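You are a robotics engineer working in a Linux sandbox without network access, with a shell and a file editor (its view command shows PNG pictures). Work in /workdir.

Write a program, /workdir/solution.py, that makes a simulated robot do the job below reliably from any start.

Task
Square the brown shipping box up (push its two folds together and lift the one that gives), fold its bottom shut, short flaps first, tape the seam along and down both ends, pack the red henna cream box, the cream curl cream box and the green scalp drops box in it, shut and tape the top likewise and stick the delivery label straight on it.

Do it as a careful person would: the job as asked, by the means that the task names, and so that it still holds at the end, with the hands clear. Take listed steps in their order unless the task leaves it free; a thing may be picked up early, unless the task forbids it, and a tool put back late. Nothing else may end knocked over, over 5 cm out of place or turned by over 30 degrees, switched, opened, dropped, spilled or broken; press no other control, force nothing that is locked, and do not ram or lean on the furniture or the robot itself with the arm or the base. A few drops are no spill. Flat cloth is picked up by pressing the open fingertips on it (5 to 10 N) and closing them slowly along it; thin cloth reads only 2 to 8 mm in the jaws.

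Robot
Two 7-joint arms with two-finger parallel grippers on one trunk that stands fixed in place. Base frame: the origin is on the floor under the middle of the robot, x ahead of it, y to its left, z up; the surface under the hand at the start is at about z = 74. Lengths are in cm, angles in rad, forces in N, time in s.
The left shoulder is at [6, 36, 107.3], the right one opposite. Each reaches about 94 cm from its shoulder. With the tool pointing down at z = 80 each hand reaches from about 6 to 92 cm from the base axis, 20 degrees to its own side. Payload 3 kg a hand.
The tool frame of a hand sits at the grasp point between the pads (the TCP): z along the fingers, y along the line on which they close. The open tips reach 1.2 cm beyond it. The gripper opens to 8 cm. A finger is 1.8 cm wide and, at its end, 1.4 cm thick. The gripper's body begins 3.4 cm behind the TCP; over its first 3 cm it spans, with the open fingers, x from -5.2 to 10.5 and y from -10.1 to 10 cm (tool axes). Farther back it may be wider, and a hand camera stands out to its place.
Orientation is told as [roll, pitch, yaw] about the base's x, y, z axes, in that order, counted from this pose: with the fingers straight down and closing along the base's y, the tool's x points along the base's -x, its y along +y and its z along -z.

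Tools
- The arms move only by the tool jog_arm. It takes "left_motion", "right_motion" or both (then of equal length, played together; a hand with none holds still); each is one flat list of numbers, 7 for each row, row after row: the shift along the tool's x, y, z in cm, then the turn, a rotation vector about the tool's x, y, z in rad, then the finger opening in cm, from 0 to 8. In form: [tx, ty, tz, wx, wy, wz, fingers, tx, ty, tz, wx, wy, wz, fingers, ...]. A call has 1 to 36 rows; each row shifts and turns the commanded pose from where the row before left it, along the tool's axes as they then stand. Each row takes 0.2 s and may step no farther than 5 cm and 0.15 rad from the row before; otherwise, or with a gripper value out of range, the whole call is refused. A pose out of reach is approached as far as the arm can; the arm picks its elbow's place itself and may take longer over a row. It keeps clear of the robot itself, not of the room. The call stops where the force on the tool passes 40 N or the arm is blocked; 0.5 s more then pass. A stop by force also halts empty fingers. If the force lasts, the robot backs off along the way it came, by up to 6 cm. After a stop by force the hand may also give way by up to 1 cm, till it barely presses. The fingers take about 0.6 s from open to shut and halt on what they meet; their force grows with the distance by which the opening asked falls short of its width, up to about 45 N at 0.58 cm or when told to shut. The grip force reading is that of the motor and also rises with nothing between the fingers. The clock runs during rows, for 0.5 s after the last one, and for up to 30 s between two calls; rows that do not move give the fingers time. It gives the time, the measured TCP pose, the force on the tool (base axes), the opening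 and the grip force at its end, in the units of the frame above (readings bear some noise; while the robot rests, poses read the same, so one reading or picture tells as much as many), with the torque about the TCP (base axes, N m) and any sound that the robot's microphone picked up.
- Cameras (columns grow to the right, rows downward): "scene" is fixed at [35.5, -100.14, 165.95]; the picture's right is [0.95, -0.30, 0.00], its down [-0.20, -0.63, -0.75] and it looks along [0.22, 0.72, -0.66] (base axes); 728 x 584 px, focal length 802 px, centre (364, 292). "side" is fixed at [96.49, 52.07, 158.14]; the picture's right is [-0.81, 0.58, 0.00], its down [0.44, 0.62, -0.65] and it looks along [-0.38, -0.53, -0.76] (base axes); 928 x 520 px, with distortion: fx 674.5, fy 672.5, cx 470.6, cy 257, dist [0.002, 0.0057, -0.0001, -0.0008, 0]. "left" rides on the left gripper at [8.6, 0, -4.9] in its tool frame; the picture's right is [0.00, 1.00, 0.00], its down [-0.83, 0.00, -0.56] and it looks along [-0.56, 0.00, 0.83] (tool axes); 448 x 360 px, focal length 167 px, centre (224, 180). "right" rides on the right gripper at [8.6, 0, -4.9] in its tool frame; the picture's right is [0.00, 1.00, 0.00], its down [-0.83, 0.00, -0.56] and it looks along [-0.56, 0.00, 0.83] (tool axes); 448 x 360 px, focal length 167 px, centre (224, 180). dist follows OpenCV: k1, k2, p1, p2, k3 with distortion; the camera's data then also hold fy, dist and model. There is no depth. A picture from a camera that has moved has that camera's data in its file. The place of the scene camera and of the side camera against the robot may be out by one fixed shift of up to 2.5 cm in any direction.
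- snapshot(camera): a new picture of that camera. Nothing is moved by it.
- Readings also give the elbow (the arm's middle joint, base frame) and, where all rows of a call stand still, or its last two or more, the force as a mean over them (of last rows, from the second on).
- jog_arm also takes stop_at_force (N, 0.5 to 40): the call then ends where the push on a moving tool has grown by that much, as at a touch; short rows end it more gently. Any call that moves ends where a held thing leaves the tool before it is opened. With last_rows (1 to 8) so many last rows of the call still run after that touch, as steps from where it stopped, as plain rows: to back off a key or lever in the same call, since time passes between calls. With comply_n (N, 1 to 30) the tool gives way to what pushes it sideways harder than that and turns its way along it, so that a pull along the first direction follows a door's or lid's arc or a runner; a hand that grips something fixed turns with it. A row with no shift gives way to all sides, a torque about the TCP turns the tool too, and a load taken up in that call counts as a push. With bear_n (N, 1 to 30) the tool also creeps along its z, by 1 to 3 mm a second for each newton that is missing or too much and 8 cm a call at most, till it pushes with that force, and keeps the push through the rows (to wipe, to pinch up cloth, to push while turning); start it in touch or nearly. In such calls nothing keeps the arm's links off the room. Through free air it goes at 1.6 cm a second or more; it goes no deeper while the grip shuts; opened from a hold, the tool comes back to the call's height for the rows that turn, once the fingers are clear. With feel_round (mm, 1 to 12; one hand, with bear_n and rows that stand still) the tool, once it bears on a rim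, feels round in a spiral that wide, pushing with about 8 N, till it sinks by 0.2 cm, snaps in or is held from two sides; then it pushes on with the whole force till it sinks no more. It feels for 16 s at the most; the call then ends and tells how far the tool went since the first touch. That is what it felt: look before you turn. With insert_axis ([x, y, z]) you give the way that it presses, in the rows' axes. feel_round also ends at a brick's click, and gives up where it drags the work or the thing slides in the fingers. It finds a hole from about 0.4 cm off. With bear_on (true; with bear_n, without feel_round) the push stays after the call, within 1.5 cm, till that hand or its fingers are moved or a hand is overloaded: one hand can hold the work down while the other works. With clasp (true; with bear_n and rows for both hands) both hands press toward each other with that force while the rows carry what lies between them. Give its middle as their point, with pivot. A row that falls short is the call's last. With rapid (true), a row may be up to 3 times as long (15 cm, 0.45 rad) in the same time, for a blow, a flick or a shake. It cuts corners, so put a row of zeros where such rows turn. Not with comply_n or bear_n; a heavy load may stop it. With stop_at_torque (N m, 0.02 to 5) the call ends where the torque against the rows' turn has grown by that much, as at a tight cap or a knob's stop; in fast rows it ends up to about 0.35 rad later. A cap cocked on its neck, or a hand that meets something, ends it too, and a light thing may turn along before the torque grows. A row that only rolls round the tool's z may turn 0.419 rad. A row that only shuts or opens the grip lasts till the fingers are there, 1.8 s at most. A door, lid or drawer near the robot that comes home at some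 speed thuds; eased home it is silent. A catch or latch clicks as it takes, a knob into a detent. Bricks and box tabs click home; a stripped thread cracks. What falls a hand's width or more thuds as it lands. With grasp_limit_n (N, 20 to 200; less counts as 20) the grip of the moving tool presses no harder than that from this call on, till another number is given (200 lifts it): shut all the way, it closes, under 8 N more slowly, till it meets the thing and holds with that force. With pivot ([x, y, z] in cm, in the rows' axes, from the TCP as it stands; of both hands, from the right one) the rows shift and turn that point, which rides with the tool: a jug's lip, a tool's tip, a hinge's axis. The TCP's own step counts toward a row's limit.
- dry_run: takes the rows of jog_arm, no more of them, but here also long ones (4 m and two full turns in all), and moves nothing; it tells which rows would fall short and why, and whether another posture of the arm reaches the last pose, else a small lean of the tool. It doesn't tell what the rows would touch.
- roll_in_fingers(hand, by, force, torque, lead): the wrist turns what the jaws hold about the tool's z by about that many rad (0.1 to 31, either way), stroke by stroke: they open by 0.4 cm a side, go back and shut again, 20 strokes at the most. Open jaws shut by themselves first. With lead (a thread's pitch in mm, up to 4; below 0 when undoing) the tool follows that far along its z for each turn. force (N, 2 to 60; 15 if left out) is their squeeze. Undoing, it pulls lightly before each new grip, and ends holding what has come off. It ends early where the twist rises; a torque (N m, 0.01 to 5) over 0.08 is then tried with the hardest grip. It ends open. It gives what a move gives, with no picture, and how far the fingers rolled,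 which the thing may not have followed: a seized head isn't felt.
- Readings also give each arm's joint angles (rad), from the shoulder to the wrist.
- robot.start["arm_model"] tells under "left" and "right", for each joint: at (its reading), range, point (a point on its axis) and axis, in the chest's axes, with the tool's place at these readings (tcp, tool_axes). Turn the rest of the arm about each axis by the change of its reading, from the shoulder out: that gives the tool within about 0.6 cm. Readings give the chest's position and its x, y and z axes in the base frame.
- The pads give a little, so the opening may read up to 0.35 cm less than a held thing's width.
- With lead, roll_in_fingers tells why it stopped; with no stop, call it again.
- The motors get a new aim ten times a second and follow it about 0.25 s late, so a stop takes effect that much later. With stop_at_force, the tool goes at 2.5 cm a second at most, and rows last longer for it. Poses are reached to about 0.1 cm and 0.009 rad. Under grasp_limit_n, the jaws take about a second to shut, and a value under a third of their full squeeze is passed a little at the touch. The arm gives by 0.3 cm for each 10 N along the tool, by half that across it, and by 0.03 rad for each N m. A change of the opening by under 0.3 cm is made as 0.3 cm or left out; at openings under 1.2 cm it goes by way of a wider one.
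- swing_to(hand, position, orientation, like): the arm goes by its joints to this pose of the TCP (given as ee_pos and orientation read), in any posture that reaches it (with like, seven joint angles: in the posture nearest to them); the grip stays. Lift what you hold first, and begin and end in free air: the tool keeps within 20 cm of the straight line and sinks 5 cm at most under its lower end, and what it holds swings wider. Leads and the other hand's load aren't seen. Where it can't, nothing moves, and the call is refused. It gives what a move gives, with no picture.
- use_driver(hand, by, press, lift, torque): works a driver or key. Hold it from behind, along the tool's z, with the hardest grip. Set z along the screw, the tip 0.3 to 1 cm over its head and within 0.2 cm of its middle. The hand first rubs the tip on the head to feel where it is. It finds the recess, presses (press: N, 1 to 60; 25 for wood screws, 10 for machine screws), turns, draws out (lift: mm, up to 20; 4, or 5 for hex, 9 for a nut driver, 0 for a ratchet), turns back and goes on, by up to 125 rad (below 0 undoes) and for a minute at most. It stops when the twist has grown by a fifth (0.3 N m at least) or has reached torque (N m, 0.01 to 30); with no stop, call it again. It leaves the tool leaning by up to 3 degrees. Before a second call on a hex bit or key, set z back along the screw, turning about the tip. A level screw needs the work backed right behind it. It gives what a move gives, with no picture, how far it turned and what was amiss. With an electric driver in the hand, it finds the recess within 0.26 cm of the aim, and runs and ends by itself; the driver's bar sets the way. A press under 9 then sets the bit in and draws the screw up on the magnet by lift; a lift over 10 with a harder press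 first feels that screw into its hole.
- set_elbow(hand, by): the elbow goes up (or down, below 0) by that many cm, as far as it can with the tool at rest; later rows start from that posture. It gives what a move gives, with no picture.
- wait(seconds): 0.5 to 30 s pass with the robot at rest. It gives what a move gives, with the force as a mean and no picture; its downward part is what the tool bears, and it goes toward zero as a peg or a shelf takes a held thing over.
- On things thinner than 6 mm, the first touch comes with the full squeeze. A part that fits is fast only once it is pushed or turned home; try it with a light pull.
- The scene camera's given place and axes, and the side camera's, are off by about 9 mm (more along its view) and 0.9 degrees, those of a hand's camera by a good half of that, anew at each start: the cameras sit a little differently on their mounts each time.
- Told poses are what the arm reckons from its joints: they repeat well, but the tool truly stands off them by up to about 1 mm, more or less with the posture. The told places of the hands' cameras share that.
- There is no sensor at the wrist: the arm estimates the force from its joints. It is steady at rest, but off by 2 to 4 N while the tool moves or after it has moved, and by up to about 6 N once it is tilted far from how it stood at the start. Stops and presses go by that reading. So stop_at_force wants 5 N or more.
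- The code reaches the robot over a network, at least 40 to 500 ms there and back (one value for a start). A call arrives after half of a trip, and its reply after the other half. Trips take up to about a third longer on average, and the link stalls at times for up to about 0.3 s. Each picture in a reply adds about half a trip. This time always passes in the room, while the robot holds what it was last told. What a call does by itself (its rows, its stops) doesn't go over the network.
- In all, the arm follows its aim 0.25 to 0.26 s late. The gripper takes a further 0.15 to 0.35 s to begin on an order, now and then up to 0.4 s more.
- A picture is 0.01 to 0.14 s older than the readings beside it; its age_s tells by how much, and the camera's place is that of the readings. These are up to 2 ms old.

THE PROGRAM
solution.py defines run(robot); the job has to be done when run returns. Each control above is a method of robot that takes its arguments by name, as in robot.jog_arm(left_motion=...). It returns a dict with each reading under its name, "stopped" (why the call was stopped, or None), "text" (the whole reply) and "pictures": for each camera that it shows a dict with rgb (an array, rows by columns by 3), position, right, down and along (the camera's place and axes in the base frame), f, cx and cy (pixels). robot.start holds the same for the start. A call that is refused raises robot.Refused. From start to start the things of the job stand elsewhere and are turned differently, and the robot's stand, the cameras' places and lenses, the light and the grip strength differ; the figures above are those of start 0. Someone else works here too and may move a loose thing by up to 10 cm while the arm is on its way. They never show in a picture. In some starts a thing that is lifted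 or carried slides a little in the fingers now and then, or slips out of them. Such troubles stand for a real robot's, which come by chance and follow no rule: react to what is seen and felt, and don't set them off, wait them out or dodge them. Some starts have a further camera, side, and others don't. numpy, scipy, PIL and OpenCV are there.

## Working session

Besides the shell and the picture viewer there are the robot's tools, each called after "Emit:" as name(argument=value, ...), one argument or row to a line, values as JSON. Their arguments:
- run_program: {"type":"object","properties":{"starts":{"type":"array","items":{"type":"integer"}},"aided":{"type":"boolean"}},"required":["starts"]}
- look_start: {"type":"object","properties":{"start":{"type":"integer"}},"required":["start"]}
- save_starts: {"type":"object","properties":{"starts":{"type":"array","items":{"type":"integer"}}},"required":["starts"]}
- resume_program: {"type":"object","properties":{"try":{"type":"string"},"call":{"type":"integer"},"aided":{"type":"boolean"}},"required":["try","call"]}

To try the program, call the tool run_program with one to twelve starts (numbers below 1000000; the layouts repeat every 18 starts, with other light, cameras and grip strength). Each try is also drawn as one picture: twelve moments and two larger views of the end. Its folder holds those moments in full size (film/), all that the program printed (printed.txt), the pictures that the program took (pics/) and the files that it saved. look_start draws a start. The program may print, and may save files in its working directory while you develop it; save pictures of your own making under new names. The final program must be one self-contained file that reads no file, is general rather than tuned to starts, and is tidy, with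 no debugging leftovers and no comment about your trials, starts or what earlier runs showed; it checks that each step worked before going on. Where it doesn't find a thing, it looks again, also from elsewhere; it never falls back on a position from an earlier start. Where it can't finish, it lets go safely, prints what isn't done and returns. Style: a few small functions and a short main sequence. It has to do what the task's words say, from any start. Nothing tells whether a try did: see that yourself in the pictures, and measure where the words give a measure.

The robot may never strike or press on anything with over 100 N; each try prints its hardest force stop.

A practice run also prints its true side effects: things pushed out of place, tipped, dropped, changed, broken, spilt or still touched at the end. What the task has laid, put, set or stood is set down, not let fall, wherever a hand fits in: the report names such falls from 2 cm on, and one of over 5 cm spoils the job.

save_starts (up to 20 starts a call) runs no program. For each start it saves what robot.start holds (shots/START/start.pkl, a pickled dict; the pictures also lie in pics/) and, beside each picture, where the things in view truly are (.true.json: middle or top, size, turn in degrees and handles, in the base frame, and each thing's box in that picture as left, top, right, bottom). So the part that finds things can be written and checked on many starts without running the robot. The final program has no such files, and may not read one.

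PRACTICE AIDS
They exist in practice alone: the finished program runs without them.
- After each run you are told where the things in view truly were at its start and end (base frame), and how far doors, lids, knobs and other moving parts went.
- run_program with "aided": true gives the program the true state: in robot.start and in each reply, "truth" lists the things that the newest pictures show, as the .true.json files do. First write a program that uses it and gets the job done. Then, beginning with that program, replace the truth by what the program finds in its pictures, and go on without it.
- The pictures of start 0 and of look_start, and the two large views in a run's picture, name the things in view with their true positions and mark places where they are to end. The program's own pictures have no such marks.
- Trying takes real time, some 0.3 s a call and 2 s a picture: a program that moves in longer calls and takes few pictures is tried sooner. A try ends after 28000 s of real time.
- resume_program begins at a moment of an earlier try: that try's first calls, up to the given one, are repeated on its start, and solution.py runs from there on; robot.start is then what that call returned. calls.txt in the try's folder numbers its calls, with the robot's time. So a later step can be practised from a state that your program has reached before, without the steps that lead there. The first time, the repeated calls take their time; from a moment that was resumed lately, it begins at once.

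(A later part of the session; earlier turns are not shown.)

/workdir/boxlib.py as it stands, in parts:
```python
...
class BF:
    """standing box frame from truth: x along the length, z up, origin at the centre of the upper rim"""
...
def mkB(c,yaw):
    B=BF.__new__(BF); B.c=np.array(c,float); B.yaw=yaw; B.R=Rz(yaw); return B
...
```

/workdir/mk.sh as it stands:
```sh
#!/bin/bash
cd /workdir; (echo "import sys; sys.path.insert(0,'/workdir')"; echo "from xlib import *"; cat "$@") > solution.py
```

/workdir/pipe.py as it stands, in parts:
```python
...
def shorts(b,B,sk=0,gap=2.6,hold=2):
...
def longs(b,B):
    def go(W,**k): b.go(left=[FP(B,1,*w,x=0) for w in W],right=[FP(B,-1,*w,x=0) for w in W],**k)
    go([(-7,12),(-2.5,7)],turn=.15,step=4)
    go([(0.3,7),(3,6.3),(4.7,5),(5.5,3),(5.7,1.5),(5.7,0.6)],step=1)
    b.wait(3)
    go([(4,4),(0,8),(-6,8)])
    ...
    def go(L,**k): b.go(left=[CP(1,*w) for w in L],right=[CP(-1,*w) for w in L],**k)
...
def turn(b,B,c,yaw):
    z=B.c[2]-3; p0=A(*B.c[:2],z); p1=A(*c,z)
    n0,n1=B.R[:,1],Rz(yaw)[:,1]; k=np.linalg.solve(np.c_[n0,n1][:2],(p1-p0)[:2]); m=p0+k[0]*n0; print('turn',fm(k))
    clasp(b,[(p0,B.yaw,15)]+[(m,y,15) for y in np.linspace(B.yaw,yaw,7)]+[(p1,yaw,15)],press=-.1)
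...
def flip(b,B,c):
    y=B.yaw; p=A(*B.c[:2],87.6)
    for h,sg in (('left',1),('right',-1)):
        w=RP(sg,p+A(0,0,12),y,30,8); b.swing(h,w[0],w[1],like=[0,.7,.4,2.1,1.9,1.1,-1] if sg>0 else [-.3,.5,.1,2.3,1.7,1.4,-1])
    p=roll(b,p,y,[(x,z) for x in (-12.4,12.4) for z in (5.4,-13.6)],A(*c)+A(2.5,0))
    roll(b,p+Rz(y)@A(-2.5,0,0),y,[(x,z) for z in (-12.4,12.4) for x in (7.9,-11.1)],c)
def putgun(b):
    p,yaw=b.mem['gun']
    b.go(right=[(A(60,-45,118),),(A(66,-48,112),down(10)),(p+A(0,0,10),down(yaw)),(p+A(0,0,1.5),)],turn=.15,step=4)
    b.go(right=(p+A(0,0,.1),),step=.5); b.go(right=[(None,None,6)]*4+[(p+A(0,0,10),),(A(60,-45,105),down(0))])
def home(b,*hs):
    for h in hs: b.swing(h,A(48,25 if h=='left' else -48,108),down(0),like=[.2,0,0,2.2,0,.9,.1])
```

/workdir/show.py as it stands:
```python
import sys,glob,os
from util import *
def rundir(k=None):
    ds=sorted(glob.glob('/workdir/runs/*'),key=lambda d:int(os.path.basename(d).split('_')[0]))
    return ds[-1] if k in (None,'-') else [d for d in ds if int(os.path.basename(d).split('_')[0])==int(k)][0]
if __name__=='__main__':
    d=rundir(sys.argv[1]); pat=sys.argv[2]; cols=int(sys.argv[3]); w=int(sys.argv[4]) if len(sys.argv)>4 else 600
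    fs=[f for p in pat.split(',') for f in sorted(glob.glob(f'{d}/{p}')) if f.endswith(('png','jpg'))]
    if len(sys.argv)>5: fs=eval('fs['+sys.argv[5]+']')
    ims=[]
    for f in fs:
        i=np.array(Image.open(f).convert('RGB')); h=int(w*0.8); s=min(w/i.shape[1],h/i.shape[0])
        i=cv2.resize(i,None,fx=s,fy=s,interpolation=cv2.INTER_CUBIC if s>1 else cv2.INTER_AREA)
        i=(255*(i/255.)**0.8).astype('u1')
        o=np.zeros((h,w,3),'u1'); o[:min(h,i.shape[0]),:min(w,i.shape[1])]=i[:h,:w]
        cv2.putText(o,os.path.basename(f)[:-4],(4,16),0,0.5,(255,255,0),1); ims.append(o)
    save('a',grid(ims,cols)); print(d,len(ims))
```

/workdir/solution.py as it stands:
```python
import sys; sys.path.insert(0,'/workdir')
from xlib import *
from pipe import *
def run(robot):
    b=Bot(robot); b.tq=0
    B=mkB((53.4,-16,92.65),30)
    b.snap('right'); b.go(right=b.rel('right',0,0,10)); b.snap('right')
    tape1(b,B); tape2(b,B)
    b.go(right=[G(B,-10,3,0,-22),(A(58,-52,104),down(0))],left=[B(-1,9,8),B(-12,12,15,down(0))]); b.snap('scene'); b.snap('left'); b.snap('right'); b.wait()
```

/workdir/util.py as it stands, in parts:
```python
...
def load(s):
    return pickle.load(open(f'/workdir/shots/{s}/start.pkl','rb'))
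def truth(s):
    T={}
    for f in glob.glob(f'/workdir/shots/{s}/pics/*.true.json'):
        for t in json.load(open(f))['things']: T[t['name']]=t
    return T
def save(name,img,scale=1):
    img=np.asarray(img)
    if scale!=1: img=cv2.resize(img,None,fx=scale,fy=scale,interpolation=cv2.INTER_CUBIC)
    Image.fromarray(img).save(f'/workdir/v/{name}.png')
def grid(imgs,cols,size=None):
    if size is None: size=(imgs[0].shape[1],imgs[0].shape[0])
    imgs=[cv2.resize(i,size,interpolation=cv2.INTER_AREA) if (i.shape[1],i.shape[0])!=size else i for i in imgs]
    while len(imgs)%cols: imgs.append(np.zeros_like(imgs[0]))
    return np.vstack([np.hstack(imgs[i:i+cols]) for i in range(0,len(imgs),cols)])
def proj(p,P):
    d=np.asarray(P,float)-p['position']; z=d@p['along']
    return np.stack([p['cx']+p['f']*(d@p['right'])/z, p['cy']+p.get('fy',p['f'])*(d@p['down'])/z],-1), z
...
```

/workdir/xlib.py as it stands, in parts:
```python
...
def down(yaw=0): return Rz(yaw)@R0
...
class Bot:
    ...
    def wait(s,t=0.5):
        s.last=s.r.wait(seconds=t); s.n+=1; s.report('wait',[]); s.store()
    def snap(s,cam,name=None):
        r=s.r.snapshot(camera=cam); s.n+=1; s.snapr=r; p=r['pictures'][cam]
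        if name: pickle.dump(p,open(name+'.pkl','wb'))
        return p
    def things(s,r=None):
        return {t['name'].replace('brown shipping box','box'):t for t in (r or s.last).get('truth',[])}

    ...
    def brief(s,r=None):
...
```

Emit:
resume_program(
  try="035_start5",
  call=68,
  aided=true,
)

```text
start 5: the program ran to its end; ended at 211 s after 35 calls; force stops 0; side effects: order gun is still touched; picture: runs/038_start5/film.png
truly, at the start (base frame, cm): brown shipping box middle [61.1, -17.3, 74.2], turned -90.0 degrees; red henna cream box middle [50.0, 9.5, 75.8], turned 6.0 degrees; brown shipping box inside top [56.6, -17.3, 82.8], turned -90.0 degrees; cream curl cream box middle [69.6, 15.2, 75.9], turned 118.0 degrees; green scalp drops box middle [64.3, 30.7, 75.8], turned 115.0 degrees; delivery label middle [85.9, 1.9, 81.5], turned -88.0 degrees; brown shipping box left bottom flap middle [52.0, -13.9, 74.9], turned to 0.0 degrees (shut 90.0, open 0.0); brown shipping box front bottom flap middle [51.7, -17.4, 74.2], turned to 0.0 degrees (shut 90.0, open 0.0); brown shipping box left wall middle [61.0, -13.8, 74.9], turned to 2.0 degrees (shut 90.0, open 0.0); brown shipping box back bottom flap middle [51.8, -34.4, 75.2], turned to 0.0 degrees (shut 90.0, open 0.0); brown shipping box left top flap middle [70.0, -13.7, 74.9], turned to 0.0 degrees (shut 90.0, open 0.0); brown shipping box back wall middle [61.2, -34.3, 75.2], turned to 178.0 degrees (shut 90.0, open 0.0); brown shipping box front top flap middle [70.5, -17.2, 74.2], turned to 0.0 degrees (shut 90.0, open 0.0); brown shipping box right bottom flap middle [52.2, -37.9, 74.5], turned to -0.0 degrees (shut 90.0, open 0.0); brown shipping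 box right wall middle [61.2, -37.8, 74.5], turned to 2.0 degrees (shut 90.0, open 0.0); brown shipping box back top flap middle [70.6, -34.2, 75.2], turned to 0.0 degrees (shut 90.0, open 0.0)
truly, at the end (base frame, cm): brown shipping box middle [57.6, -23.5, 87.6], turned 30.0 degrees; red henna cream box middle [41.7, 13.4, 75.8], turned -53.0 degrees; brown shipping box inside top [53.2, -16.0, 92.1], turned 30.0 degrees; cream curl cream box middle [69.6, 15.2, 75.9], turned 118.0 degrees; green scalp drops box middle [64.3, 30.7, 75.8], turned 115.0 degrees; delivery label middle [85.9, 1.9, 81.5], turned -88.0 degrees; red tape gun middle [63.6, -50.4, 103.9], turned 0.0 degrees; brown shipping box left bottom flap middle [46.8, -19.9, 92.3], turned to 90.0 degrees (shut 90.0, open 0.0); brown shipping box back bottom flap middle [51.6, -11.9, 92.7], turned to 90.2 degrees (shut 90.0, open 0.0); brown shipping box left wall middle [43.0, -21.9, 87.6], turned to 87.8 degrees (shut 90.0, open 0.0); brown shipping box back wall middle [49.4, -8.2, 87.6], turned to 92.2 degrees (shut 90.0, open 0.0); brown shipping box front bottom flap middle [55.4, -19.7, 92.7], turned to 90.2 degrees (shut 90.0, open 0.0); brown shipping box left top flap middle [43.0, -21.9, 78.7], turned to -0.0 degrees (shut 90.0, open 0.0); brown shipping box back top flap middle [49.5, -8.2, 78.3], turned to 1.2 degrees (shut 90.0, open 0.0); brown shipping box front top flap middle [57.6, -23.4, 78.3], turned to 1.1 degrees (shut 90.0, open 0.0)
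truly, parts that move: brown shipping box left bottom flap turns from 90 (shut) to 0 (open) degrees: 0 at the start, 0 to 90 on the way, 90 at the end; brown shipping box front bottom flap turns from 90 (shut) to 0 (open) degrees: 0 at the start, 0 to 90.3 on the way, 90.2 at the end; brown shipping box left wall turns from 90 (shut) to 0 (open) degrees: 2 at the start, 2 to 87.8 on the way, 87.8 at the end; brown shipping box back bottom flap turns from 90 (shut) to 0 (open) degrees: 0 at the start, 0 to 90.3 on the way, 90.2 at the end; brown shipping box left top flap turns from 90 (shut) to 0 (open) degrees: 0 at the start, 0 to 0 on the way, -0 at the end; brown shipping box back wall turns from 90 (shut) to 0 (open) degrees: 178 at the start, 92.2 to 178 on the way, 92.2 at the end; brown shipping box front top flap turns from 90 (shut) to 0 (open) degrees: 0 at the start, 0 to 1.3 on the way, 1.1 at the end; brown shipping box right bottom flap turns from 90 (shut) to 0 (open) degrees: -0 at the start, -0 to 93 on the way, 90 at the end
resumed state at call 68
#70  |r 77.4,-58.6,86.8 e -0.1,-0.1,-0.1 a1 F 0,1,-4 g2.2  || W=87.7 bb=90 fb=90 lb=90 rb=90 B 57.4,-23.6,87.6 y30 t90
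#72  |r 65.6,-9.1,113.2 e 0.2,0,-0.1 a1 F -1,-2,-7 g2.2  
#73  |r 68.6,-7.4,107.2 e 0.2,-0.1,-0.2 a0 F -1,-2,-6 g2.2  
#75  |r 67.2,-8.2,107.1 e 0.4,0,-0.1 a2 F 6,4,-7 g2.2  || W=87.7 bb=90 fb=90 lb=90 rb=90 B 57.3,-23.7,87.7 y30 t90
#76  |r 67.2,-8.3,110.1 e 0.4,0,-0.1 a2 F 4,2,-8 g2.2 heard: rip || W=87.7 bb=90 fb=90 lb=90 rb=90 B 57.3,-23.7,87.8 y30 t90
#77  |r 67.2,-8.3,112.0 e 0.3,-0.1,-0.1 a1 F 4,1,-9 g2.2 heard: rip 
#78  |r 67.1,-8.3,113.1 e 0.2,-0.1,-0.1 a1 F 4,1,-7 g2.2 heard: rip || W=87.8 bb=90 fb=90 lb=90 rb=90 B 57.4,-23.6,87.6 y30 t90
#79  |r 65.8,-8.9,113.8 e 0.2,0,0.1 a1 F 4,2,-3 g2.2  
#80  |r 63.7,-10.2,114.0 e 0.2,0,0.2 a0 F 3,-0,0 g2.2  
#81  |r 57.2,-13.8,114.0 e 0.2,0.1,0.2 a0 F 1,-0,1 g2.2 heard: rip, rip || W=87.7 bb=90 fb=90 lb=90 rb=90 B 57.4,-23.6,87.6 y30 t90
#82  |l 48.6,-9.9,95.1 e -0.2,0,0 a0 F -1,-1,2 g8.0  
#83  |l 48.7,-9.9,94.3 e -0.1,0,0.7 a0 F -2,-1,16 g7.9  || W=87.7 bb=90 fb=90 lb=90 rb=90 B 57.4,-23.7,87.6 y30 t90
#84  |r 49.0,-18.6,114.1 e 0.2,0.1,0.2 a0 F 1,0,3 g2.2 heard: rip, rip || W=87.7 bb=90 fb=90 lb=90 rb=90 B 57.5,-23.7,87.6 y30 t90
#85  |r 43.4,-21.8,114.0 e 0.1,0.1,0.2 a1 F -1,-2,-0 g2.2 heard: rip 
#86  |r 42.3,-22.5,113.5 e 0.2,0.1,-0.1 a1 F -1,-1,-7 g2.2  
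#87  |r 39.7,-23.9,113.0 e 0.1,0,0 a1 F -1,-0,-6 g2.2  
#88  |r 35.7,-26.3,111.1 e 0.1,0,-0.1 a1 F -2,-2,-7 g2.2 heard: rip 
#89  |r 31.7,-28.6,107.9 e 0,0,0 a2 F -3,-2,-8 g2.2  || W=87.7 bb=90 fb=90 lb=90 rb=90 B 57.7,-23.6,87.6 y30 t90
#90  |r 29.3,-29.9,104.2 e 0,0,0 a2 F -4,-3,-8 g2.2 heard: rip || W=87.8 bb=90 fb=90 lb=90 rb=90 B 57.8,-23.5,87.6 y31 t90
#91  |r 29.3,-29.9,100.3 e -0.1,-0.1,-0.1 a2 F -6,-4,-6 g2.2 heard: rip 
#94  |r 28.8,-30.2,101.1 e 0.1,0,0 a0 F 0,-0,-7 g2.2  || W=87.8 bb=90 fb=90 lb=90 rb=90 B 57.8,-23.5,87.6 y30 t90
#95  |r 28.6,-30.3,102.8 e 0.1,0.1,0 a0 F -0,-1,-8 g2.2  
#96  |r 28.5,-30.4,104.2 e 0.1,0,0 a0 F 0,-1,-8 g2.2  
#97  |r 29.8,-29.7,107.6 e 0.1,0,0 a0 F 0,-1,-9 g2.2  
#98  |r 34.1,-27.2,115.1 e 0.1,0.1,-0.1 a0 F 0,-1,-8 g2.2 heard: snap || W=87.8 bb=90 fb=90 lb=90 rb=90 B 57.8,-23.6,87.6 y30 t90
#99  |l 36.9,-11.5,107.7 e -0.1,0.1,0.1 a0 F -0,0,1 g8.0 |r 58.0,-52.0,103.9 e 0,0,-0.1 a1 F 0,2,-3 g2.2  || W=87.8 bb=90 fb=90 lb=90 rb=90 B 57.6,-23.5,87.6 y30 t90
#103 wait  || W=87.8 bb=90 fb=90 lb=90 B 57.6,-23.5,87.6 y30 t90
```

```bash
cd /workdir; python3 - <<'E'
from util import *
import glob
def crop(f,c,r,w=448):
    p={k:np.array(v) for k,v in json.load(open(f[:-3]+'json')).items()}; i=np.array(Image.open(f).convert('RGB'))
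    uv,z=proj(p,np.array(c,float)); h=r*p['f']/z; s=w/2/h
    o=cv2.warpAffine(i,np.array([[s,0,w/2-s*uv[0]],[0,s,w*.4-s*uv[1]]]),(w,360),flags=cv2.INTER_CUBIC)
    return (255*(o/255.)**0.6).astype('u1')
g=lambda c:sorted(glob.glob(f'runs/038_start5/pics/*{c}.png'))
L=lambda f:np.array(Image.open(f).convert('RGB'))
save('a',grid([L(f) for f in g('right')[1:]]+[crop(g('scene')[-1],(50,-17,90),20),crop(g('side')[-1],(50,-17,90),20),L(g('left')[-1])],3))
E
```

```text
(no output)
```

View /workdir/v/a.png

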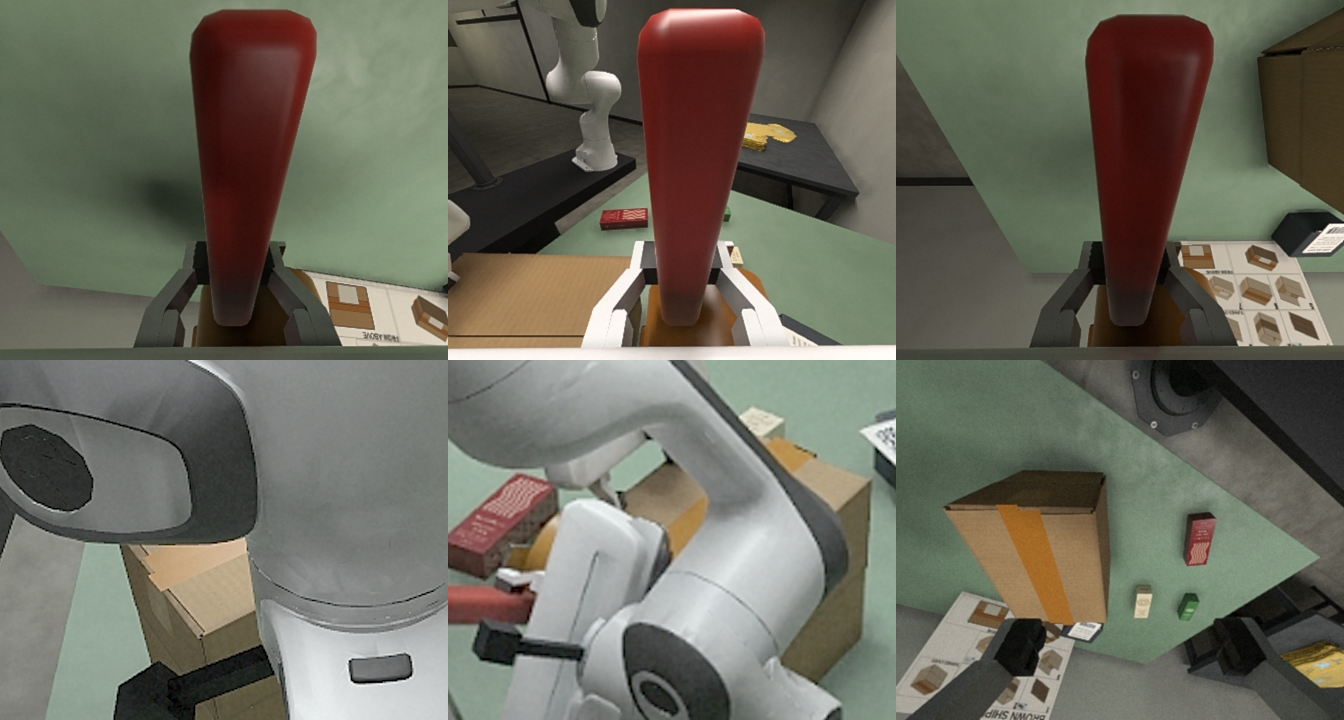

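```bash
cd /workdir
python3 - <<'E'
s=open('/workdir/pipe.py').read()
s=s.replace("[(A(60,-45,118),),(A(66,-48,112),down(10)),(p+A(0,0,10),down(yaw))","[(A(58,-52,104),down(0)),(p+A(0,0,10),down(yaw))")
s+='''def ends(b,B,far=True):
    b.go(right=[B(-10,-22,10,down(0)),B(-21,-6,4,down(10))],turn=.15,step=4); b.snap('right')
    if far: b.go(right=[B(-10,-22,10,down(0)),B(10,-20,8,down(90)),B(17,-8,6,down(135))],turn=.15,step=4); b.snap('right'); b.go(right=[B(10,-20,8,down(90)),(A(50,-48,105),down(0))],turn=.15,step=4)
'''
open('/workdir/pipe.py','w').write(s)
E
cat > e1.py <<'E'
from pipe import *
def run(robot):
    b=Bot(robot); b.verbose=False
    B=mkB((53.4,-16,92.65),30)
    home(b,'left'); putgun(b); ends(b,B)
E
./mk.sh e1.py
```

```text
(no output)
```

Emit:
resume_program(
  try="038_start5",
  call=103,
  aided=true,
)

```text
start 5: the program ran to its end; ended at 236 s after 9 calls; force stops 0; side effects: none; picture: runs/039_start5/film.png
truly, at the start (base frame, cm): brown shipping box middle [61.1, -17.3, 74.2], turned -90.0 degrees; red henna cream box middle [50.0, 9.5, 75.8], turned 6.0 degrees; brown shipping box inside top [56.6, -17.3, 82.8], turned -90.0 degrees; cream curl cream box middle [69.6, 15.2, 75.9], turned 118.0 degrees; green scalp drops box middle [64.3, 30.7, 75.8], turned 115.0 degrees; delivery label middle [85.9, 1.9, 81.5], turned -88.0 degrees; brown shipping box left bottom flap middle [52.0, -13.9, 74.9], turned to 0.0 degrees (shut 90.0, open 0.0); brown shipping box front bottom flap middle [51.7, -17.4, 74.2], turned to 0.0 degrees (shut 90.0, open 0.0); brown shipping box left wall middle [61.0, -13.8, 74.9], turned to 2.0 degrees (shut 90.0, open 0.0); brown shipping box back bottom flap middle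 [51.8, -34.4, 75.2], turned to 0.0 degrees (shut 90.0, open 0.0); brown shipping box left top flap middle [70.0, -13.7, 74.9], turned to 0.0 degrees (shut 90.0, open 0.0); brown shipping box back wall middle [61.2, -34.3, 75.2], turned to 178.0 degrees (shut 90.0, open 0.0); brown shipping box front top flap middle [70.5, -17.2, 74.2], turned to 0.0 degrees (shut 90.0, open 0.0); brown shipping box right bottom flap middle [52.2, -37.9, 74.5], turned to -0.0 degrees (shut 90.0, open 0.0); brown shipping box right wall middle [61.2, -37.8, 74.5], turned to 2.0 degrees (shut 90.0, open 0.0); brown shipping box back top flap middle [70.6, -34.2, 75.2], turned to 0.0 degrees (shut 90.0, open 0.0)
truly, at the end (base frame, cm): brown shipping box middle [57.6, -23.5, 87.6], turned 30.0 degrees; red henna cream box middle [41.7, 13.4, 75.8], turned -53.0 degrees; brown shipping box inside top [53.2, -16.0, 92.1], turned 30.0 degrees; cream curl cream box middle [69.6, 15.2, 75.9], turned 118.0 degrees; green scalp drops box middle [64.3, 30.7, 75.8], turned 115.0 degrees; delivery label middle [85.9, 1.9, 81.5], turned -88.0 degrees; brown shipping box left bottom flap middle [46.8, -19.9, 92.3], turned to 90.0 degrees (shut 90.0, open 0.0); brown shipping box front bottom flap middle [55.4, -19.7, 92.7], turned to 90.2 degrees (shut 90.0, open 0.0); brown shipping box left wall middle [43.0, -21.9, 87.6], turned to 87.8 degrees (shut 90.0, open 0.0); brown shipping box front top flap middle [57.6, -23.4, 78.3], turned to 1.1 degrees (shut 90.0, open 0.0); brown shipping box left top flap middle [43.0, -21.9, 78.7], turned to -0.0 degrees (shut 90.0, open 0.0); brown shipping box back bottom flap middle [51.6, -11.9, 92.7], turned to 90.2 degrees (shut 90.0, open 0.0); brown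 shipping box back wall middle [49.4, -8.2, 87.6], turned to 92.2 degrees (shut 90.0, open 0.0); brown shipping box right bottom flap middle [60.2, -11.7, 92.3], turned to 90.0 degrees (shut 90.0, open 0.0); brown shipping box right wall middle [64.0, -9.7, 87.6], turned to 87.8 degrees (shut 90.0, open 0.0)
truly, parts that move: brown shipping box left bottom flap turns from 90 (shut) to 0 (open) degrees: 0 at the start, 0 to 90 on the way, 90 at the end; brown shipping box front bottom flap turns from 90 (shut) to 0 (open) degrees: 0 at the start, 0 to 90.3 on the way, 90.2 at the end; brown shipping box left wall turns from 90 (shut) to 0 (open) degrees: 2 at the start, 2 to 87.8 on the way, 87.8 at the end; brown shipping box back bottom flap turns from 90 (shut) to 0 (open) degrees: 0 at the start, 0 to 90.3 on the way, 90.2 at the end; brown shipping box left top flap turns from 90 (shut) to 0 (open) degrees: 0 at the start, 0 to 0 on the way, -0 at the end; brown shipping box back wall turns from 90 (shut) to 0 (open) degrees: 178 at the start, 92.2 to 178 on the way, 92.2 at the end; brown shipping box front top flap turns from 90 (shut) to 0 (open) degrees: 0 at the start, 0 to 1.5 on the way, 1.1 at the end; brown shipping box right bottom flap turns from 90 (shut) to 0 (open) degrees: -0 at the start, -0 to 90 on the way, 90 at the end
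resumed state at call 103
```

```bash
cd /workdir; python3 show.py - 'pics/*right.png' 2 640
```

```text
/workdir/runs/039_start5 2
```

View /workdir/v/a.png

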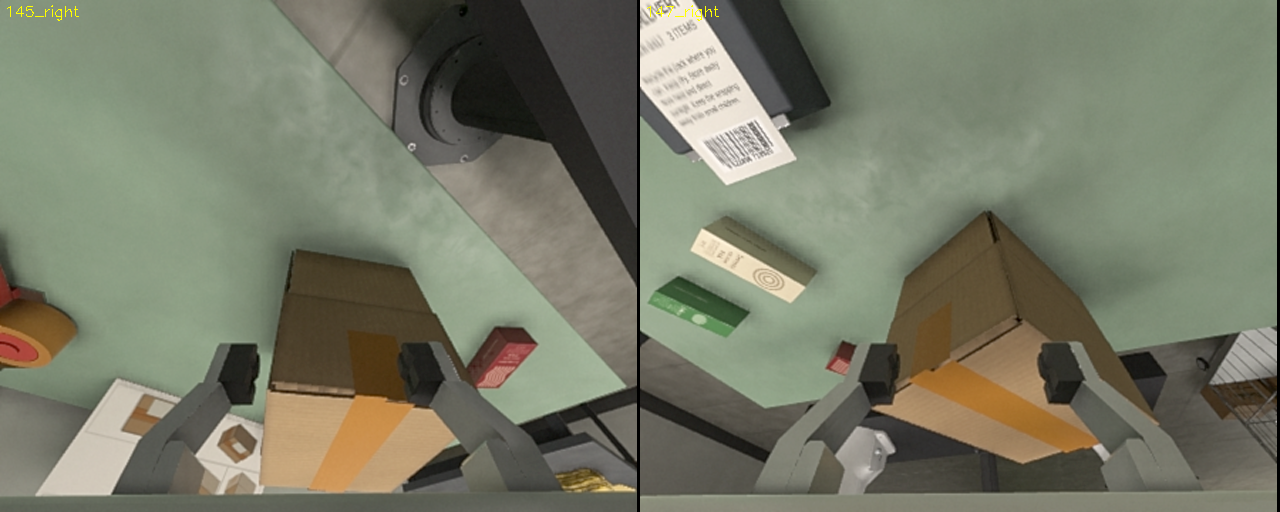

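```bash
cd /workdir
cat > e1.py <<'E'
from pipe import *
def run(robot):
    b=Bot(robot); b.verbose=False
    B=mkB((53.4,-16,92.65),30)
    turn(b,B,(55,-14),-15)
    B=BF(b); print(b.n,B.c,B.yaw); b.verbose=True
    flip(b,B,(55,-13)); b.snap('side'); b.wait()
E
./mk.sh e1.py; tail -1 runs/039_start5/calls.txt
```

```text
112 236.2 s jog_arm
```

Emit:
resume_program(
  try="039_start5",
  call=112,
  aided=true,
)

```text
start 5: the program ran to its end; ended at 286 s after 25 calls; force stops 0; side effects: none; picture: runs/040_start5/film.png
truly, at the start (base frame, cm): brown shipping box middle [61.1, -17.3, 74.2], turned -90.0 degrees; red henna cream box middle [50.0, 9.5, 75.8], turned 6.0 degrees; brown shipping box inside top [56.6, -17.3, 82.8], turned -90.0 degrees; cream curl cream box middle [69.6, 15.2, 75.9], turned 118.0 degrees; green scalp drops box middle [64.3, 30.7, 75.8], turned 115.0 degrees; delivery label middle [85.9, 1.9, 81.5], turned -88.0 degrees; brown shipping box left bottom flap middle [52.0, -13.9, 74.9], turned to 0.0 degrees (shut 90.0, open 0.0); brown shipping box front bottom flap middle [51.7, -17.4, 74.2], turned to 0.0 degrees (shut 90.0, open 0.0); brown shipping box left wall middle [61.0, -13.8, 74.9], turned to 2.0 degrees (shut 90.0, open 0.0); brown shipping box back bottom flap middle [51.8, -34.4, 75.2], turned to 0.0 degrees (shut 90.0, open 0.0); brown shipping box left top flap middle [70.0, -13.7, 74.9], turned to 0.0 degrees (shut 90.0, open 0.0); brown shipping box back wall middle [61.2, -34.3, 75.2], turned to 178.0 degrees (shut 90.0, open 0.0); brown shipping box front top flap middle [70.5, -17.2, 74.2], turned to 0.0 degrees (shut 90.0, open 0.0); brown shipping box right bottom flap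 middle [52.2, -37.9, 74.5], turned to -0.0 degrees (shut 90.0, open 0.0); brown shipping box right wall middle [61.2, -37.8, 74.5], turned to 2.0 degrees (shut 90.0, open 0.0); brown shipping box back top flap middle [70.6, -34.2, 75.2], turned to 0.0 degrees (shut 90.0, open 0.0)
truly, at the end (base frame, cm): brown shipping box middle [53.0, -21.5, 79.2], turned 164.0 degrees; red henna cream box middle [41.7, 13.4, 75.8], turned -53.0 degrees; cream curl cream box middle [69.6, 15.2, 75.9], turned 118.0 degrees; green scalp drops box middle [64.3, 30.7, 75.8], turned 115.0 degrees; delivery label middle [85.9, 1.9, 81.5], turned -88.0 degrees; brown shipping box front top flap middle [53.0, -21.4, 88.6], turned to 0.8 degrees (shut 90.0, open 0.0); brown shipping box back top flap middle [57.3, -4.7, 88.6], turned to 1.0 degrees (shut 90.0, open 0.0); brown shipping box back wall middle [57.3, -4.7, 79.2], turned to 92.2 degrees (shut 90.0, open 0.0); brown shipping box front bottom flap middle [54.2, -17.4, 74.2], turned to 90.2 degrees (shut 90.0, open 0.0); brown shipping box back bottom flap middle [56.1, -8.8, 74.2], turned to 90.2 degrees (shut 90.0, open 0.0); brown shipping box right top flap middle [43.5, -9.7, 88.2], turned to 0.3 degrees (shut 90.0, open 0.0); brown shipping box left top flap middle [66.8, -16.5, 88.2], turned to 0.0 degrees (shut 90.0, open 0.0); brown shipping box right wall middle [43.4, -9.6, 79.2], turned to 87.8 degrees (shut 90.0, open 0.0); brown shipping box left bottom flap middle [62.6, -15.4, 74.6], turned to 89.9 degrees (shut 90.0, open 0.0); brown shipping box right bottom flap middle [47.6, -10.7, 74.6], turned to 89.9 degrees (shut 90.0, open 0.0); brown shipping box left wall middle [66.8, -16.5, 79.2], turned to 87.8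 degrees (shut 90.0, open 0.0)
truly, parts that move: brown shipping box left bottom flap turns from 90 (shut) to 0 (open) degrees: 0 at the start, 0 to 90 on the way, 89.9 at the end; brown shipping box front bottom flap turns from 90 (shut) to 0 (open) degrees: 0 at the start, 0 to 90.2 on the way, 90.2 at the end; brown shipping box left wall turns from 90 (shut) to 0 (open) degrees: 2 at the start, 2 to 87.8 on the way, 87.8 at the end; brown shipping box back bottom flap turns from 90 (shut) to 0 (open) degrees: 0 at the start, 0 to 90.2 on the way, 90.2 at the end; brown shipping box left top flap turns from 90 (shut) to 0 (open) degrees: 0 at the start, 0 to 0 on the way, 0 at the end; brown shipping box back wall turns from 90 (shut) to 0 (open) degrees: 178 at the start, 92.2 to 178 on the way, 92.2 at the end; brown shipping box front top flap turns from 90 (shut) to 0 (open) degrees: 0 at the start, 0 to 1.1 on the way, 0.8 at the end; brown shipping box right bottom flap turns from 90 (shut) to 0 (open) degrees: -0 at the start, -0 to 89.9 on the way, 89.9 at the end
resumed state at call 112
turn -1.5,3.4
123 [ 53.9  -13.7   92.65] -15.0
#124 swing |l 59.1,3.8,99.4 e 0,0,0 a0 F -1,-4,4 g5.0  || W=87.7 bb=90 fb=90 lb=90 B 51.3,-22.0,87.6 y-15 t90
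   q [-0.098, 0.386, 0.391, 2.105, 1.595, 1.18, -0.389]
#125 swing |r 49.6,-31.4,99.4 e 0,0,0 a0 F -0,2,3 g5.0  
   q [-0.169, -0.075, -0.154, 2.705, 1.669, 1.339, -0.552]
#126  |l 57.5,-2.5,87.6 e 0,0,0 a0 F -1,-5,3 g5.0 |r 51.4,-25.2,87.5 e 0.1,0,-0.1 a0 F -0,2,0 g5.0  
#127  |l 57.2,-4.0,87.6 e 0.2,0.4,0 a0 F 2,5,4 g5.0 |r 51.9,-23.7,87.5 e 0,-0.4,-0.1 a0 F -2,-7,3 g5.0  || W=87.7 bb=90 fb=90 lb=90 B 51.4,-22.0,87.6 y-15 t90
#128  |l 60.2,-3.1,87.3 e 0.2,0.4,-0.1 a0 F -1,2,4 g5.0 |r 54.9,-22.9,87.3 e -0.1,-0.4,-0.1 a0 F -3,-5,0 g5.0  || W=87.7 bb=90 fb=90 lb=90 B 55.5,-21.4,88.2 y-34 t90
#129  |l 60.3,-3.2,86.1 e 0.3,0.3,0.2 a0 F 0,5,11 g5.0 |r 55.0,-22.9,85.9 e 0,-0.4,0 a0 F -4,-6,2 g5.0  || W=87.7 bb=90 fb=90 lb=90 B 55.5,-21.5,86.8 y75 t89
#130  |l 61.3,0.8,90.8 e 0.1,0,-0.1 a0 F 0,-3,2 g5.0 |r 53.9,-26.8,90.8 e 0.1,0,-0.1 a0 F -1,2,1 g5.0  || W=87.7 bb=90 fb=90 lb=90 B 55.4,-21.5,86.3 y75 t88
#131  |l 58.6,-1.1,86.3 e 0,0,-0.1 a0 F -1,-4,3 g5.0 |r 52.5,-23.9,86.3 e 0,0,-0.1 a0 F -2,2,2 g5.0  
#132  |l 58.4,-2.5,86.3 e 0.3,0.5,-0.1 a0 F -2,6,6 g4.9 |r 53.1,-22.4,86.3 e 0,-0.5,-0.1 a0 F -2,-7,3 g5.0  || W=87.7 bb=90 fb=90 lb=90 B 55.6,-21.4,86.4 y75 t88
#133  |l 57.7,-3.1,82.8 e 0.2,0.4,-0.1 a1 F -2,5,4 g5.0 |r 52.6,-23.0,82.8 e 0.1,-0.5,-0.1 a1 F -2,-7,0 g5.0  || W=87.7 bb=90 fb=90 lb=90 B 53.1,-21.5,80.7 y164 t90
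#134  |l 57.7,-3.2,81.4 e 0.2,0.4,0 a1 F -3,6,7 g5.0 |r 52.6,-23.0,81.4 e 0.2,-0.5,0 a1 F 0,-6,-1 g5.0  || W=87.7 bb=90 fb=90 lb=90 B 53.1,-21.6,79.2 y164 t90
#135  |l 58.8,0.8,86.4 e 0.1,0,0 a0 F -0,-2,3 g5.0 |r 51.4,-26.8,86.3 e 0.1,0,-0.1 a0 F -1,3,-2 g5.0  || W=87.8 bb=90 fb=90 lb=90 B 53.0,-21.5,79.2 y164 t90
#137 wait  || W=87.8 bb=90 fb=90 lb=90 rb=90 B 53.0,-21.5,79.2 y164 t90
```

```bash
cd /workdir
cat >> pipe.py <<'E'
def pick(b,t):
    w,l,h=t['size']; y=t['yaw']+90
    if w>l: w,l,y=l,w,y-90
    y=(y+170)%180-170; R=down(y); p=A(*t['centre'][:2],74+h-.8)-2.65*R[:,0]
    b.go(left=[(p+A(0,0,20),R,w+2),(p+A(0,0,3),)],turn=.15,step=4); b.go(left=(p,),step=1.5)
    b.go(left=(None,None,0),grasp_limit_n=20); b.wait(1)
    b.go(left=(p+A(0,0,21),))
    return w,h
def put(b,B,w,h,x,tau,floor):
    R=Ry(tau)@down(-90); t=np.radians(abs(tau)); c=A(x,0,floor+h/2*np.cos(t)+w/2*np.sin(t)+.15)
    p=c+R@A(-2.65,0,.8-h/2); R0=down(-90)
    b.go(left=[B(0,-2.65,14,R0),B(0,-2.65,6)],turn=.15,step=4); b.snap('left')
    b.go(left=[B(0,-2.65,2),B(p[0]*.6,-2.65,p[2]+4.5,R),B(p[0],-2.65,p[2]+3.5),B(*p)],step=1)
    b.go(left=[(None,None,w+.9)]*4)
    b.go(left=[B(p[0]*.8,-2.65,p[2]+3.5),B(0,-2.65,3,R0),B(0,-2.65,14)],step=1.5); b.snap('left')
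    print([(t['centre'],t['yaw'],t['tilt'],fm(B.R.T@(A(*t['centre'])-B.c))) for n,t in b.things(b.snapr).items() if 'cream' in n or 'green' in n])
def pack(b,B,T):
    for n,x,tau,f in (('green scalp drops box',-3.2,16,-9.55),('cream curl cream box',2.4,-8,-9.55),('red henna cream box',0,0,-5.8)):
        put(b,B,*pick(b,T[n]),x,tau,f)
E
cat > e1.py <<'E'
from pipe import *
from util import truth
def run(robot):
    b=Bot(robot)
    T=truth(5); T['red henna cream box'].update(centre=[41.7,13.4,75.8],yaw=-53); print(T['red henna cream box'])
    b.go(left=b.rel('left',0,8,10),right=b.rel('right',0,-8,10)); home(b,'left','right')
    B=mkB((55.1,-13.1,84.3),-16)
    pack(b,B,T); b.wait()
E
./mk.sh e1.py
```

```text
(no output)
```

Emit:
resume_program(
  try="040_start5",
  call=137,
  aided=true,
)

```text
start 5: the program crashed; ended at 326 s after 16 calls; force stops 1, the hardest at 40 N; side effects: none; picture: runs/041_start5/film.png
truly, at the start (base frame, cm): brown shipping box middle [61.1, -17.3, 74.2], turned -90.0 degrees; red henna cream box middle [50.0, 9.5, 75.8], turned 6.0 degrees; brown shipping box inside top [56.6, -17.3, 82.8], turned -90.0 degrees; cream curl cream box middle [69.6, 15.2, 75.9], turned 118.0 degrees; green scalp drops box middle [64.3, 30.7, 75.8], turned 115.0 degrees; delivery label middle [85.9, 1.9, 81.5], turned -88.0 degrees; brown shipping box left bottom flap middle [52.0, -13.9, 74.9], turned to 0.0 degrees (shut 90.0, open 0.0); brown shipping box front bottom flap middle [51.7, -17.4, 74.2], turned to 0.0 degrees (shut 90.0, open 0.0); brown shipping box left wall middle [61.0, -13.8, 74.9], turned to 2.0 degrees (shut 90.0, open 0.0); brown shipping box back bottom flap middle [51.8, -34.4, 75.2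], turned to 0.0 degrees (shut 90.0, open 0.0); brown shipping box left top flap middle [70.0, -13.7, 74.9], turned to 0.0 degrees (shut 90.0, open 0.0); brown shipping box back wall middle [61.2, -34.3, 75.2], turned to 178.0 degrees (shut 90.0, open 0.0); brown shipping box front top flap middle [70.5, -17.2, 74.2], turned to 0.0 degrees (shut 90.0, open 0.0); brown shipping box right bottom flap middle [52.2, -37.9, 74.5], turned to -0.0 degrees (shut 90.0, open 0.0); brown shipping box right wall middle [61.2, -37.8, 74.5], turned to 2.0 degrees (shut 90.0, open 0.0); brown shipping box back top flap middle [70.6, -34.2, 75.2], turned to 0.0 degrees (shut 90.0, open 0.0)
truly, at the end (base frame, cm): brown shipping box middle [53.0, -21.5, 79.2], turned 164.0 degrees; red henna cream box middle [41.7, 13.4, 75.8], turned -53.0 degrees; brown shipping box inside top [55.4, -13.2, 74.8], turned 164.0 degrees; cream curl cream box middle [64.2, 18.3, 75.9], turned 119.0 degrees; green scalp drops box middle [51.9, -12.1, 76.5], turned 164.0 degrees; delivery label middle [85.9, 1.9, 81.5], turned -88.0 degrees; brown shipping box back wall middle [57.3, -4.7, 79.2], turned to 92.2 degrees (shut 90.0, open 0.0); brown shipping box back top flap middle [57.3, -4.7, 88.6], turned to 1.0 degrees (shut 90.0, open 0.0); label feeder middle [88.5, 2.0, 77.7], turned -88.0 degrees; brown shipping box back bottom flap middle [56.1, -8.8, 74.2], turned to 90.2 degrees (shut 90.0, open 0.0); brown shipping box left bottom flap middle [62.6, -15.4, 74.6], turned to 89.9 degrees (shut 90.0, open 0.0); brown shipping box left wall middle [66.8, -16.5, 79.2], turned to 87.8 degrees (shut 90.0, open 0.0); brown shipping box left top flap middle [66.8, -16.5, 88.2], turned to 0.0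 degrees (shut 90.0, open 0.0); brown shipping box right bottom flap middle [47.6, -10.7, 74.6], turned to 89.9 degrees (shut 90.0, open 0.0); brown shipping box front top flap middle [53.0, -21.4, 88.6], turned to 0.8 degrees (shut 90.0, open 0.0); brown shipping box right wall middle [43.4, -9.6, 79.2], turned to 87.8 degrees (shut 90.0, open 0.0)
truly, parts that move: brown shipping box left bottom flap turns from 90 (shut) to 0 (open) degrees: 0 at the start, 0 to 90 on the way, 89.9 at the end; brown shipping box front bottom flap turns from 90 (shut) to 0 (open) degrees: 0 at the start, 0 to 90.2 on the way, 90.2 at the end; brown shipping box left wall turns from 90 (shut) to 0 (open) degrees: 2 at the start, 2 to 87.8 on the way, 87.8 at the end; brown shipping box back bottom flap turns from 90 (shut) to 0 (open) degrees: 0 at the start, 0 to 90.2 on the way, 90.2 at the end; brown shipping box left top flap turns from 90 (shut) to 0 (open) degrees: 0 at the start, 0 to 0 on the way, 0 at the end; brown shipping box back wall turns from 90 (shut) to 0 (open) degrees: 178 at the start, 92.2 to 178 on the way, 92.2 at the end; brown shipping box front top flap turns from 90 (shut) to 0 (open) degrees: 0 at the start, 0 to 1.1 on the way, 0.8 at the end; brown shipping box right bottom flap turns from 90 (shut) to 0 (open) degrees: -0 at the start, -0 to 90 on the way, 89.9 at the end
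resumed state at call 137
{'name': 'red henna cream box', 'centre': [41.7, 13.4, 75.8], 'size': [5.2, 14.0, 3.6], 'yaw': -53, 'tilt': 0, 'foot_top_z': [74.0, 77.6], 'box': [108, 97, 202, 142]}
#138  |l 58.7,8.7,96.4 e 0,0,0 a0 F -1,-3,4 g5.0 |r 51.3,-34.8,96.4 e 0,0,0 a0 F -2,2,0 g5.0  || W=87.8 bb=90 fb=90 lb=90 rb=90 B 53.0,-21.5,79.2 y164 t90
#139 swing |l 48.0,25.0,108.0 e 0,0,0 a0 F -0,-2,1 g5.0  
   q [0.229, -0.349, 0.026, 2.417, 0.01, 1.073, 0.243]
#140 swing |r 48.0,-48.0,107.9 e 0,0,-0.1 a0 F -1,2,-0 g5.0  || W=87.8 B 53.0,-21.5,79.2 y164 t90
   q [-0.091, -0.346, -0.175, 2.41, -0.065, 1.073, -0.225]
#141  |l 61.8,29.6,79.8 e -0.1,0,0 a0 F -0,-0,2 g5.8  || W=87.8 bb=90 rb=90 B 53.0,-21.5,79.2 y164 t90
#142  |l 61.9,29.7,76.8 e 0,0.1,0 a0 F -0,-1,2 g5.8  
#143  |l 61.9,29.6,76.8 e 0,0,0 a0 F -0,-1,3 g3.7  
#144 wait  
#145  |l 61.8,29.6,97.7 e -0.1,0.1,-0.1 a0 F -1,-1,0 g3.7  || W=87.8 B 53.0,-21.5,79.2 y164 t90
#146  |l 54.4,-15.6,90.2 e 0.1,0,-0.1 a0 F -1,-1,1 g3.7  || W=87.8 bb=90 fb=90 lb=90 rb=90 B 53.0,-21.5,79.2 y164 t90
#148  |l 51.6,-14.8,78.0 e 0,0,-0.2 a0 F -0,-1,-0 g3.7  
#149  |l 51.6,-14.8,78.0 e 0,0,-0.2 a0 F -1,-1,0 g4.8  
#150  |l 54.4,-15.7,98.2 e 0.1,0,-0.1 a0 F 0,-2,0 g4.8  
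[([41.7, 13.4, 75.8], -53.0, 0, '-20.2,21.8,-8.5'), ([69.6, 15.2, 75.9], 118.0, 0, '6.1,31.2,-8.4'), ([51.9, -12.1, 76.5], 164.0, 11, '-3.4,0.1,-7.8')]
#152  |l 67.3,14.0,80.0 e 0,0.1,0 a0 F 0,-1,-0 g6.7  || W=87.8 bb=90 lb=90 rb=90 B 53.0,-21.5,79.2 y164 t90
#153  |l 67.2,13.9,79.0 e 0,0,2.0 a0 F 0,-0,2 g6.7 stopped in row 2 (left hand): F passed its limit at 40 N (the readings are from after the stop) 
force stop
```

```bash
cd /workdir
python3 - <<'E'
s=open('/workdir/pipe.py').read()
a=s.index('def pick'); z=s.index('def put(')
s=s[:a]+'''def pick(b,t):
    for k in range(2):
        w,l,h=t['size']; y=t['yaw']+90
        y=(y+170)%180-170; R=down(y); p=A(*t['centre'][:2],74+h-.8)-2.65*R[:,0]
        b.go(left=[(p+A(0,0,20),R,w+2),(p+A(0,0,6),)][k:],turn=.15,step=4); b.snap('left'); t=b.things(b.snapr)[t['name']]
    b.go(left=(p,),step=1.5)
    b.go(left=(None,None,0),grasp_limit_n=20); b.wait(1)
    b.go(left=(p+A(0,0,21),))
    return w,h
'''+s[z:]
s=s.replace("-3.2,16,-9.55","-3.4,16,-9.8").replace("2.4,-8,-9.55","2.4,-8,-9.7").replace("0,0,-5.8)","0,0,-5.9)").replace("def pack(b,B,T):","def pack(b,B,T,k=0):").replace("0,0,-5.9)):","0,0,-5.9))[k:]:")
open('/workdir/pipe.py','w').write(s)
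E
cat > e1.py <<'E'
from pipe import *
from util import truth
def run(robot):
    b=Bot(robot); b.verbose=False
    T=truth(5); T['red henna cream box'].update(centre=[41.7,13.4,75.8],yaw=-53)
    B=mkB((55.15,-13.1,84.3),-16)
    pack(b,B,T,1); print(b.n); b.verbose=True
    shorts(b,B); B=BF(b,-16); print(B.c,B.yaw); b.verbose=False
    longs(b,B); print(b.n,b.brief())
    turn(b,B,(55,-15),30); home(b,'left','right')
    B=BF(b,30); print(b.n,B.c,B.yaw,b.brief())
E
./mk.sh e1.py
```

```text
(no output)
```

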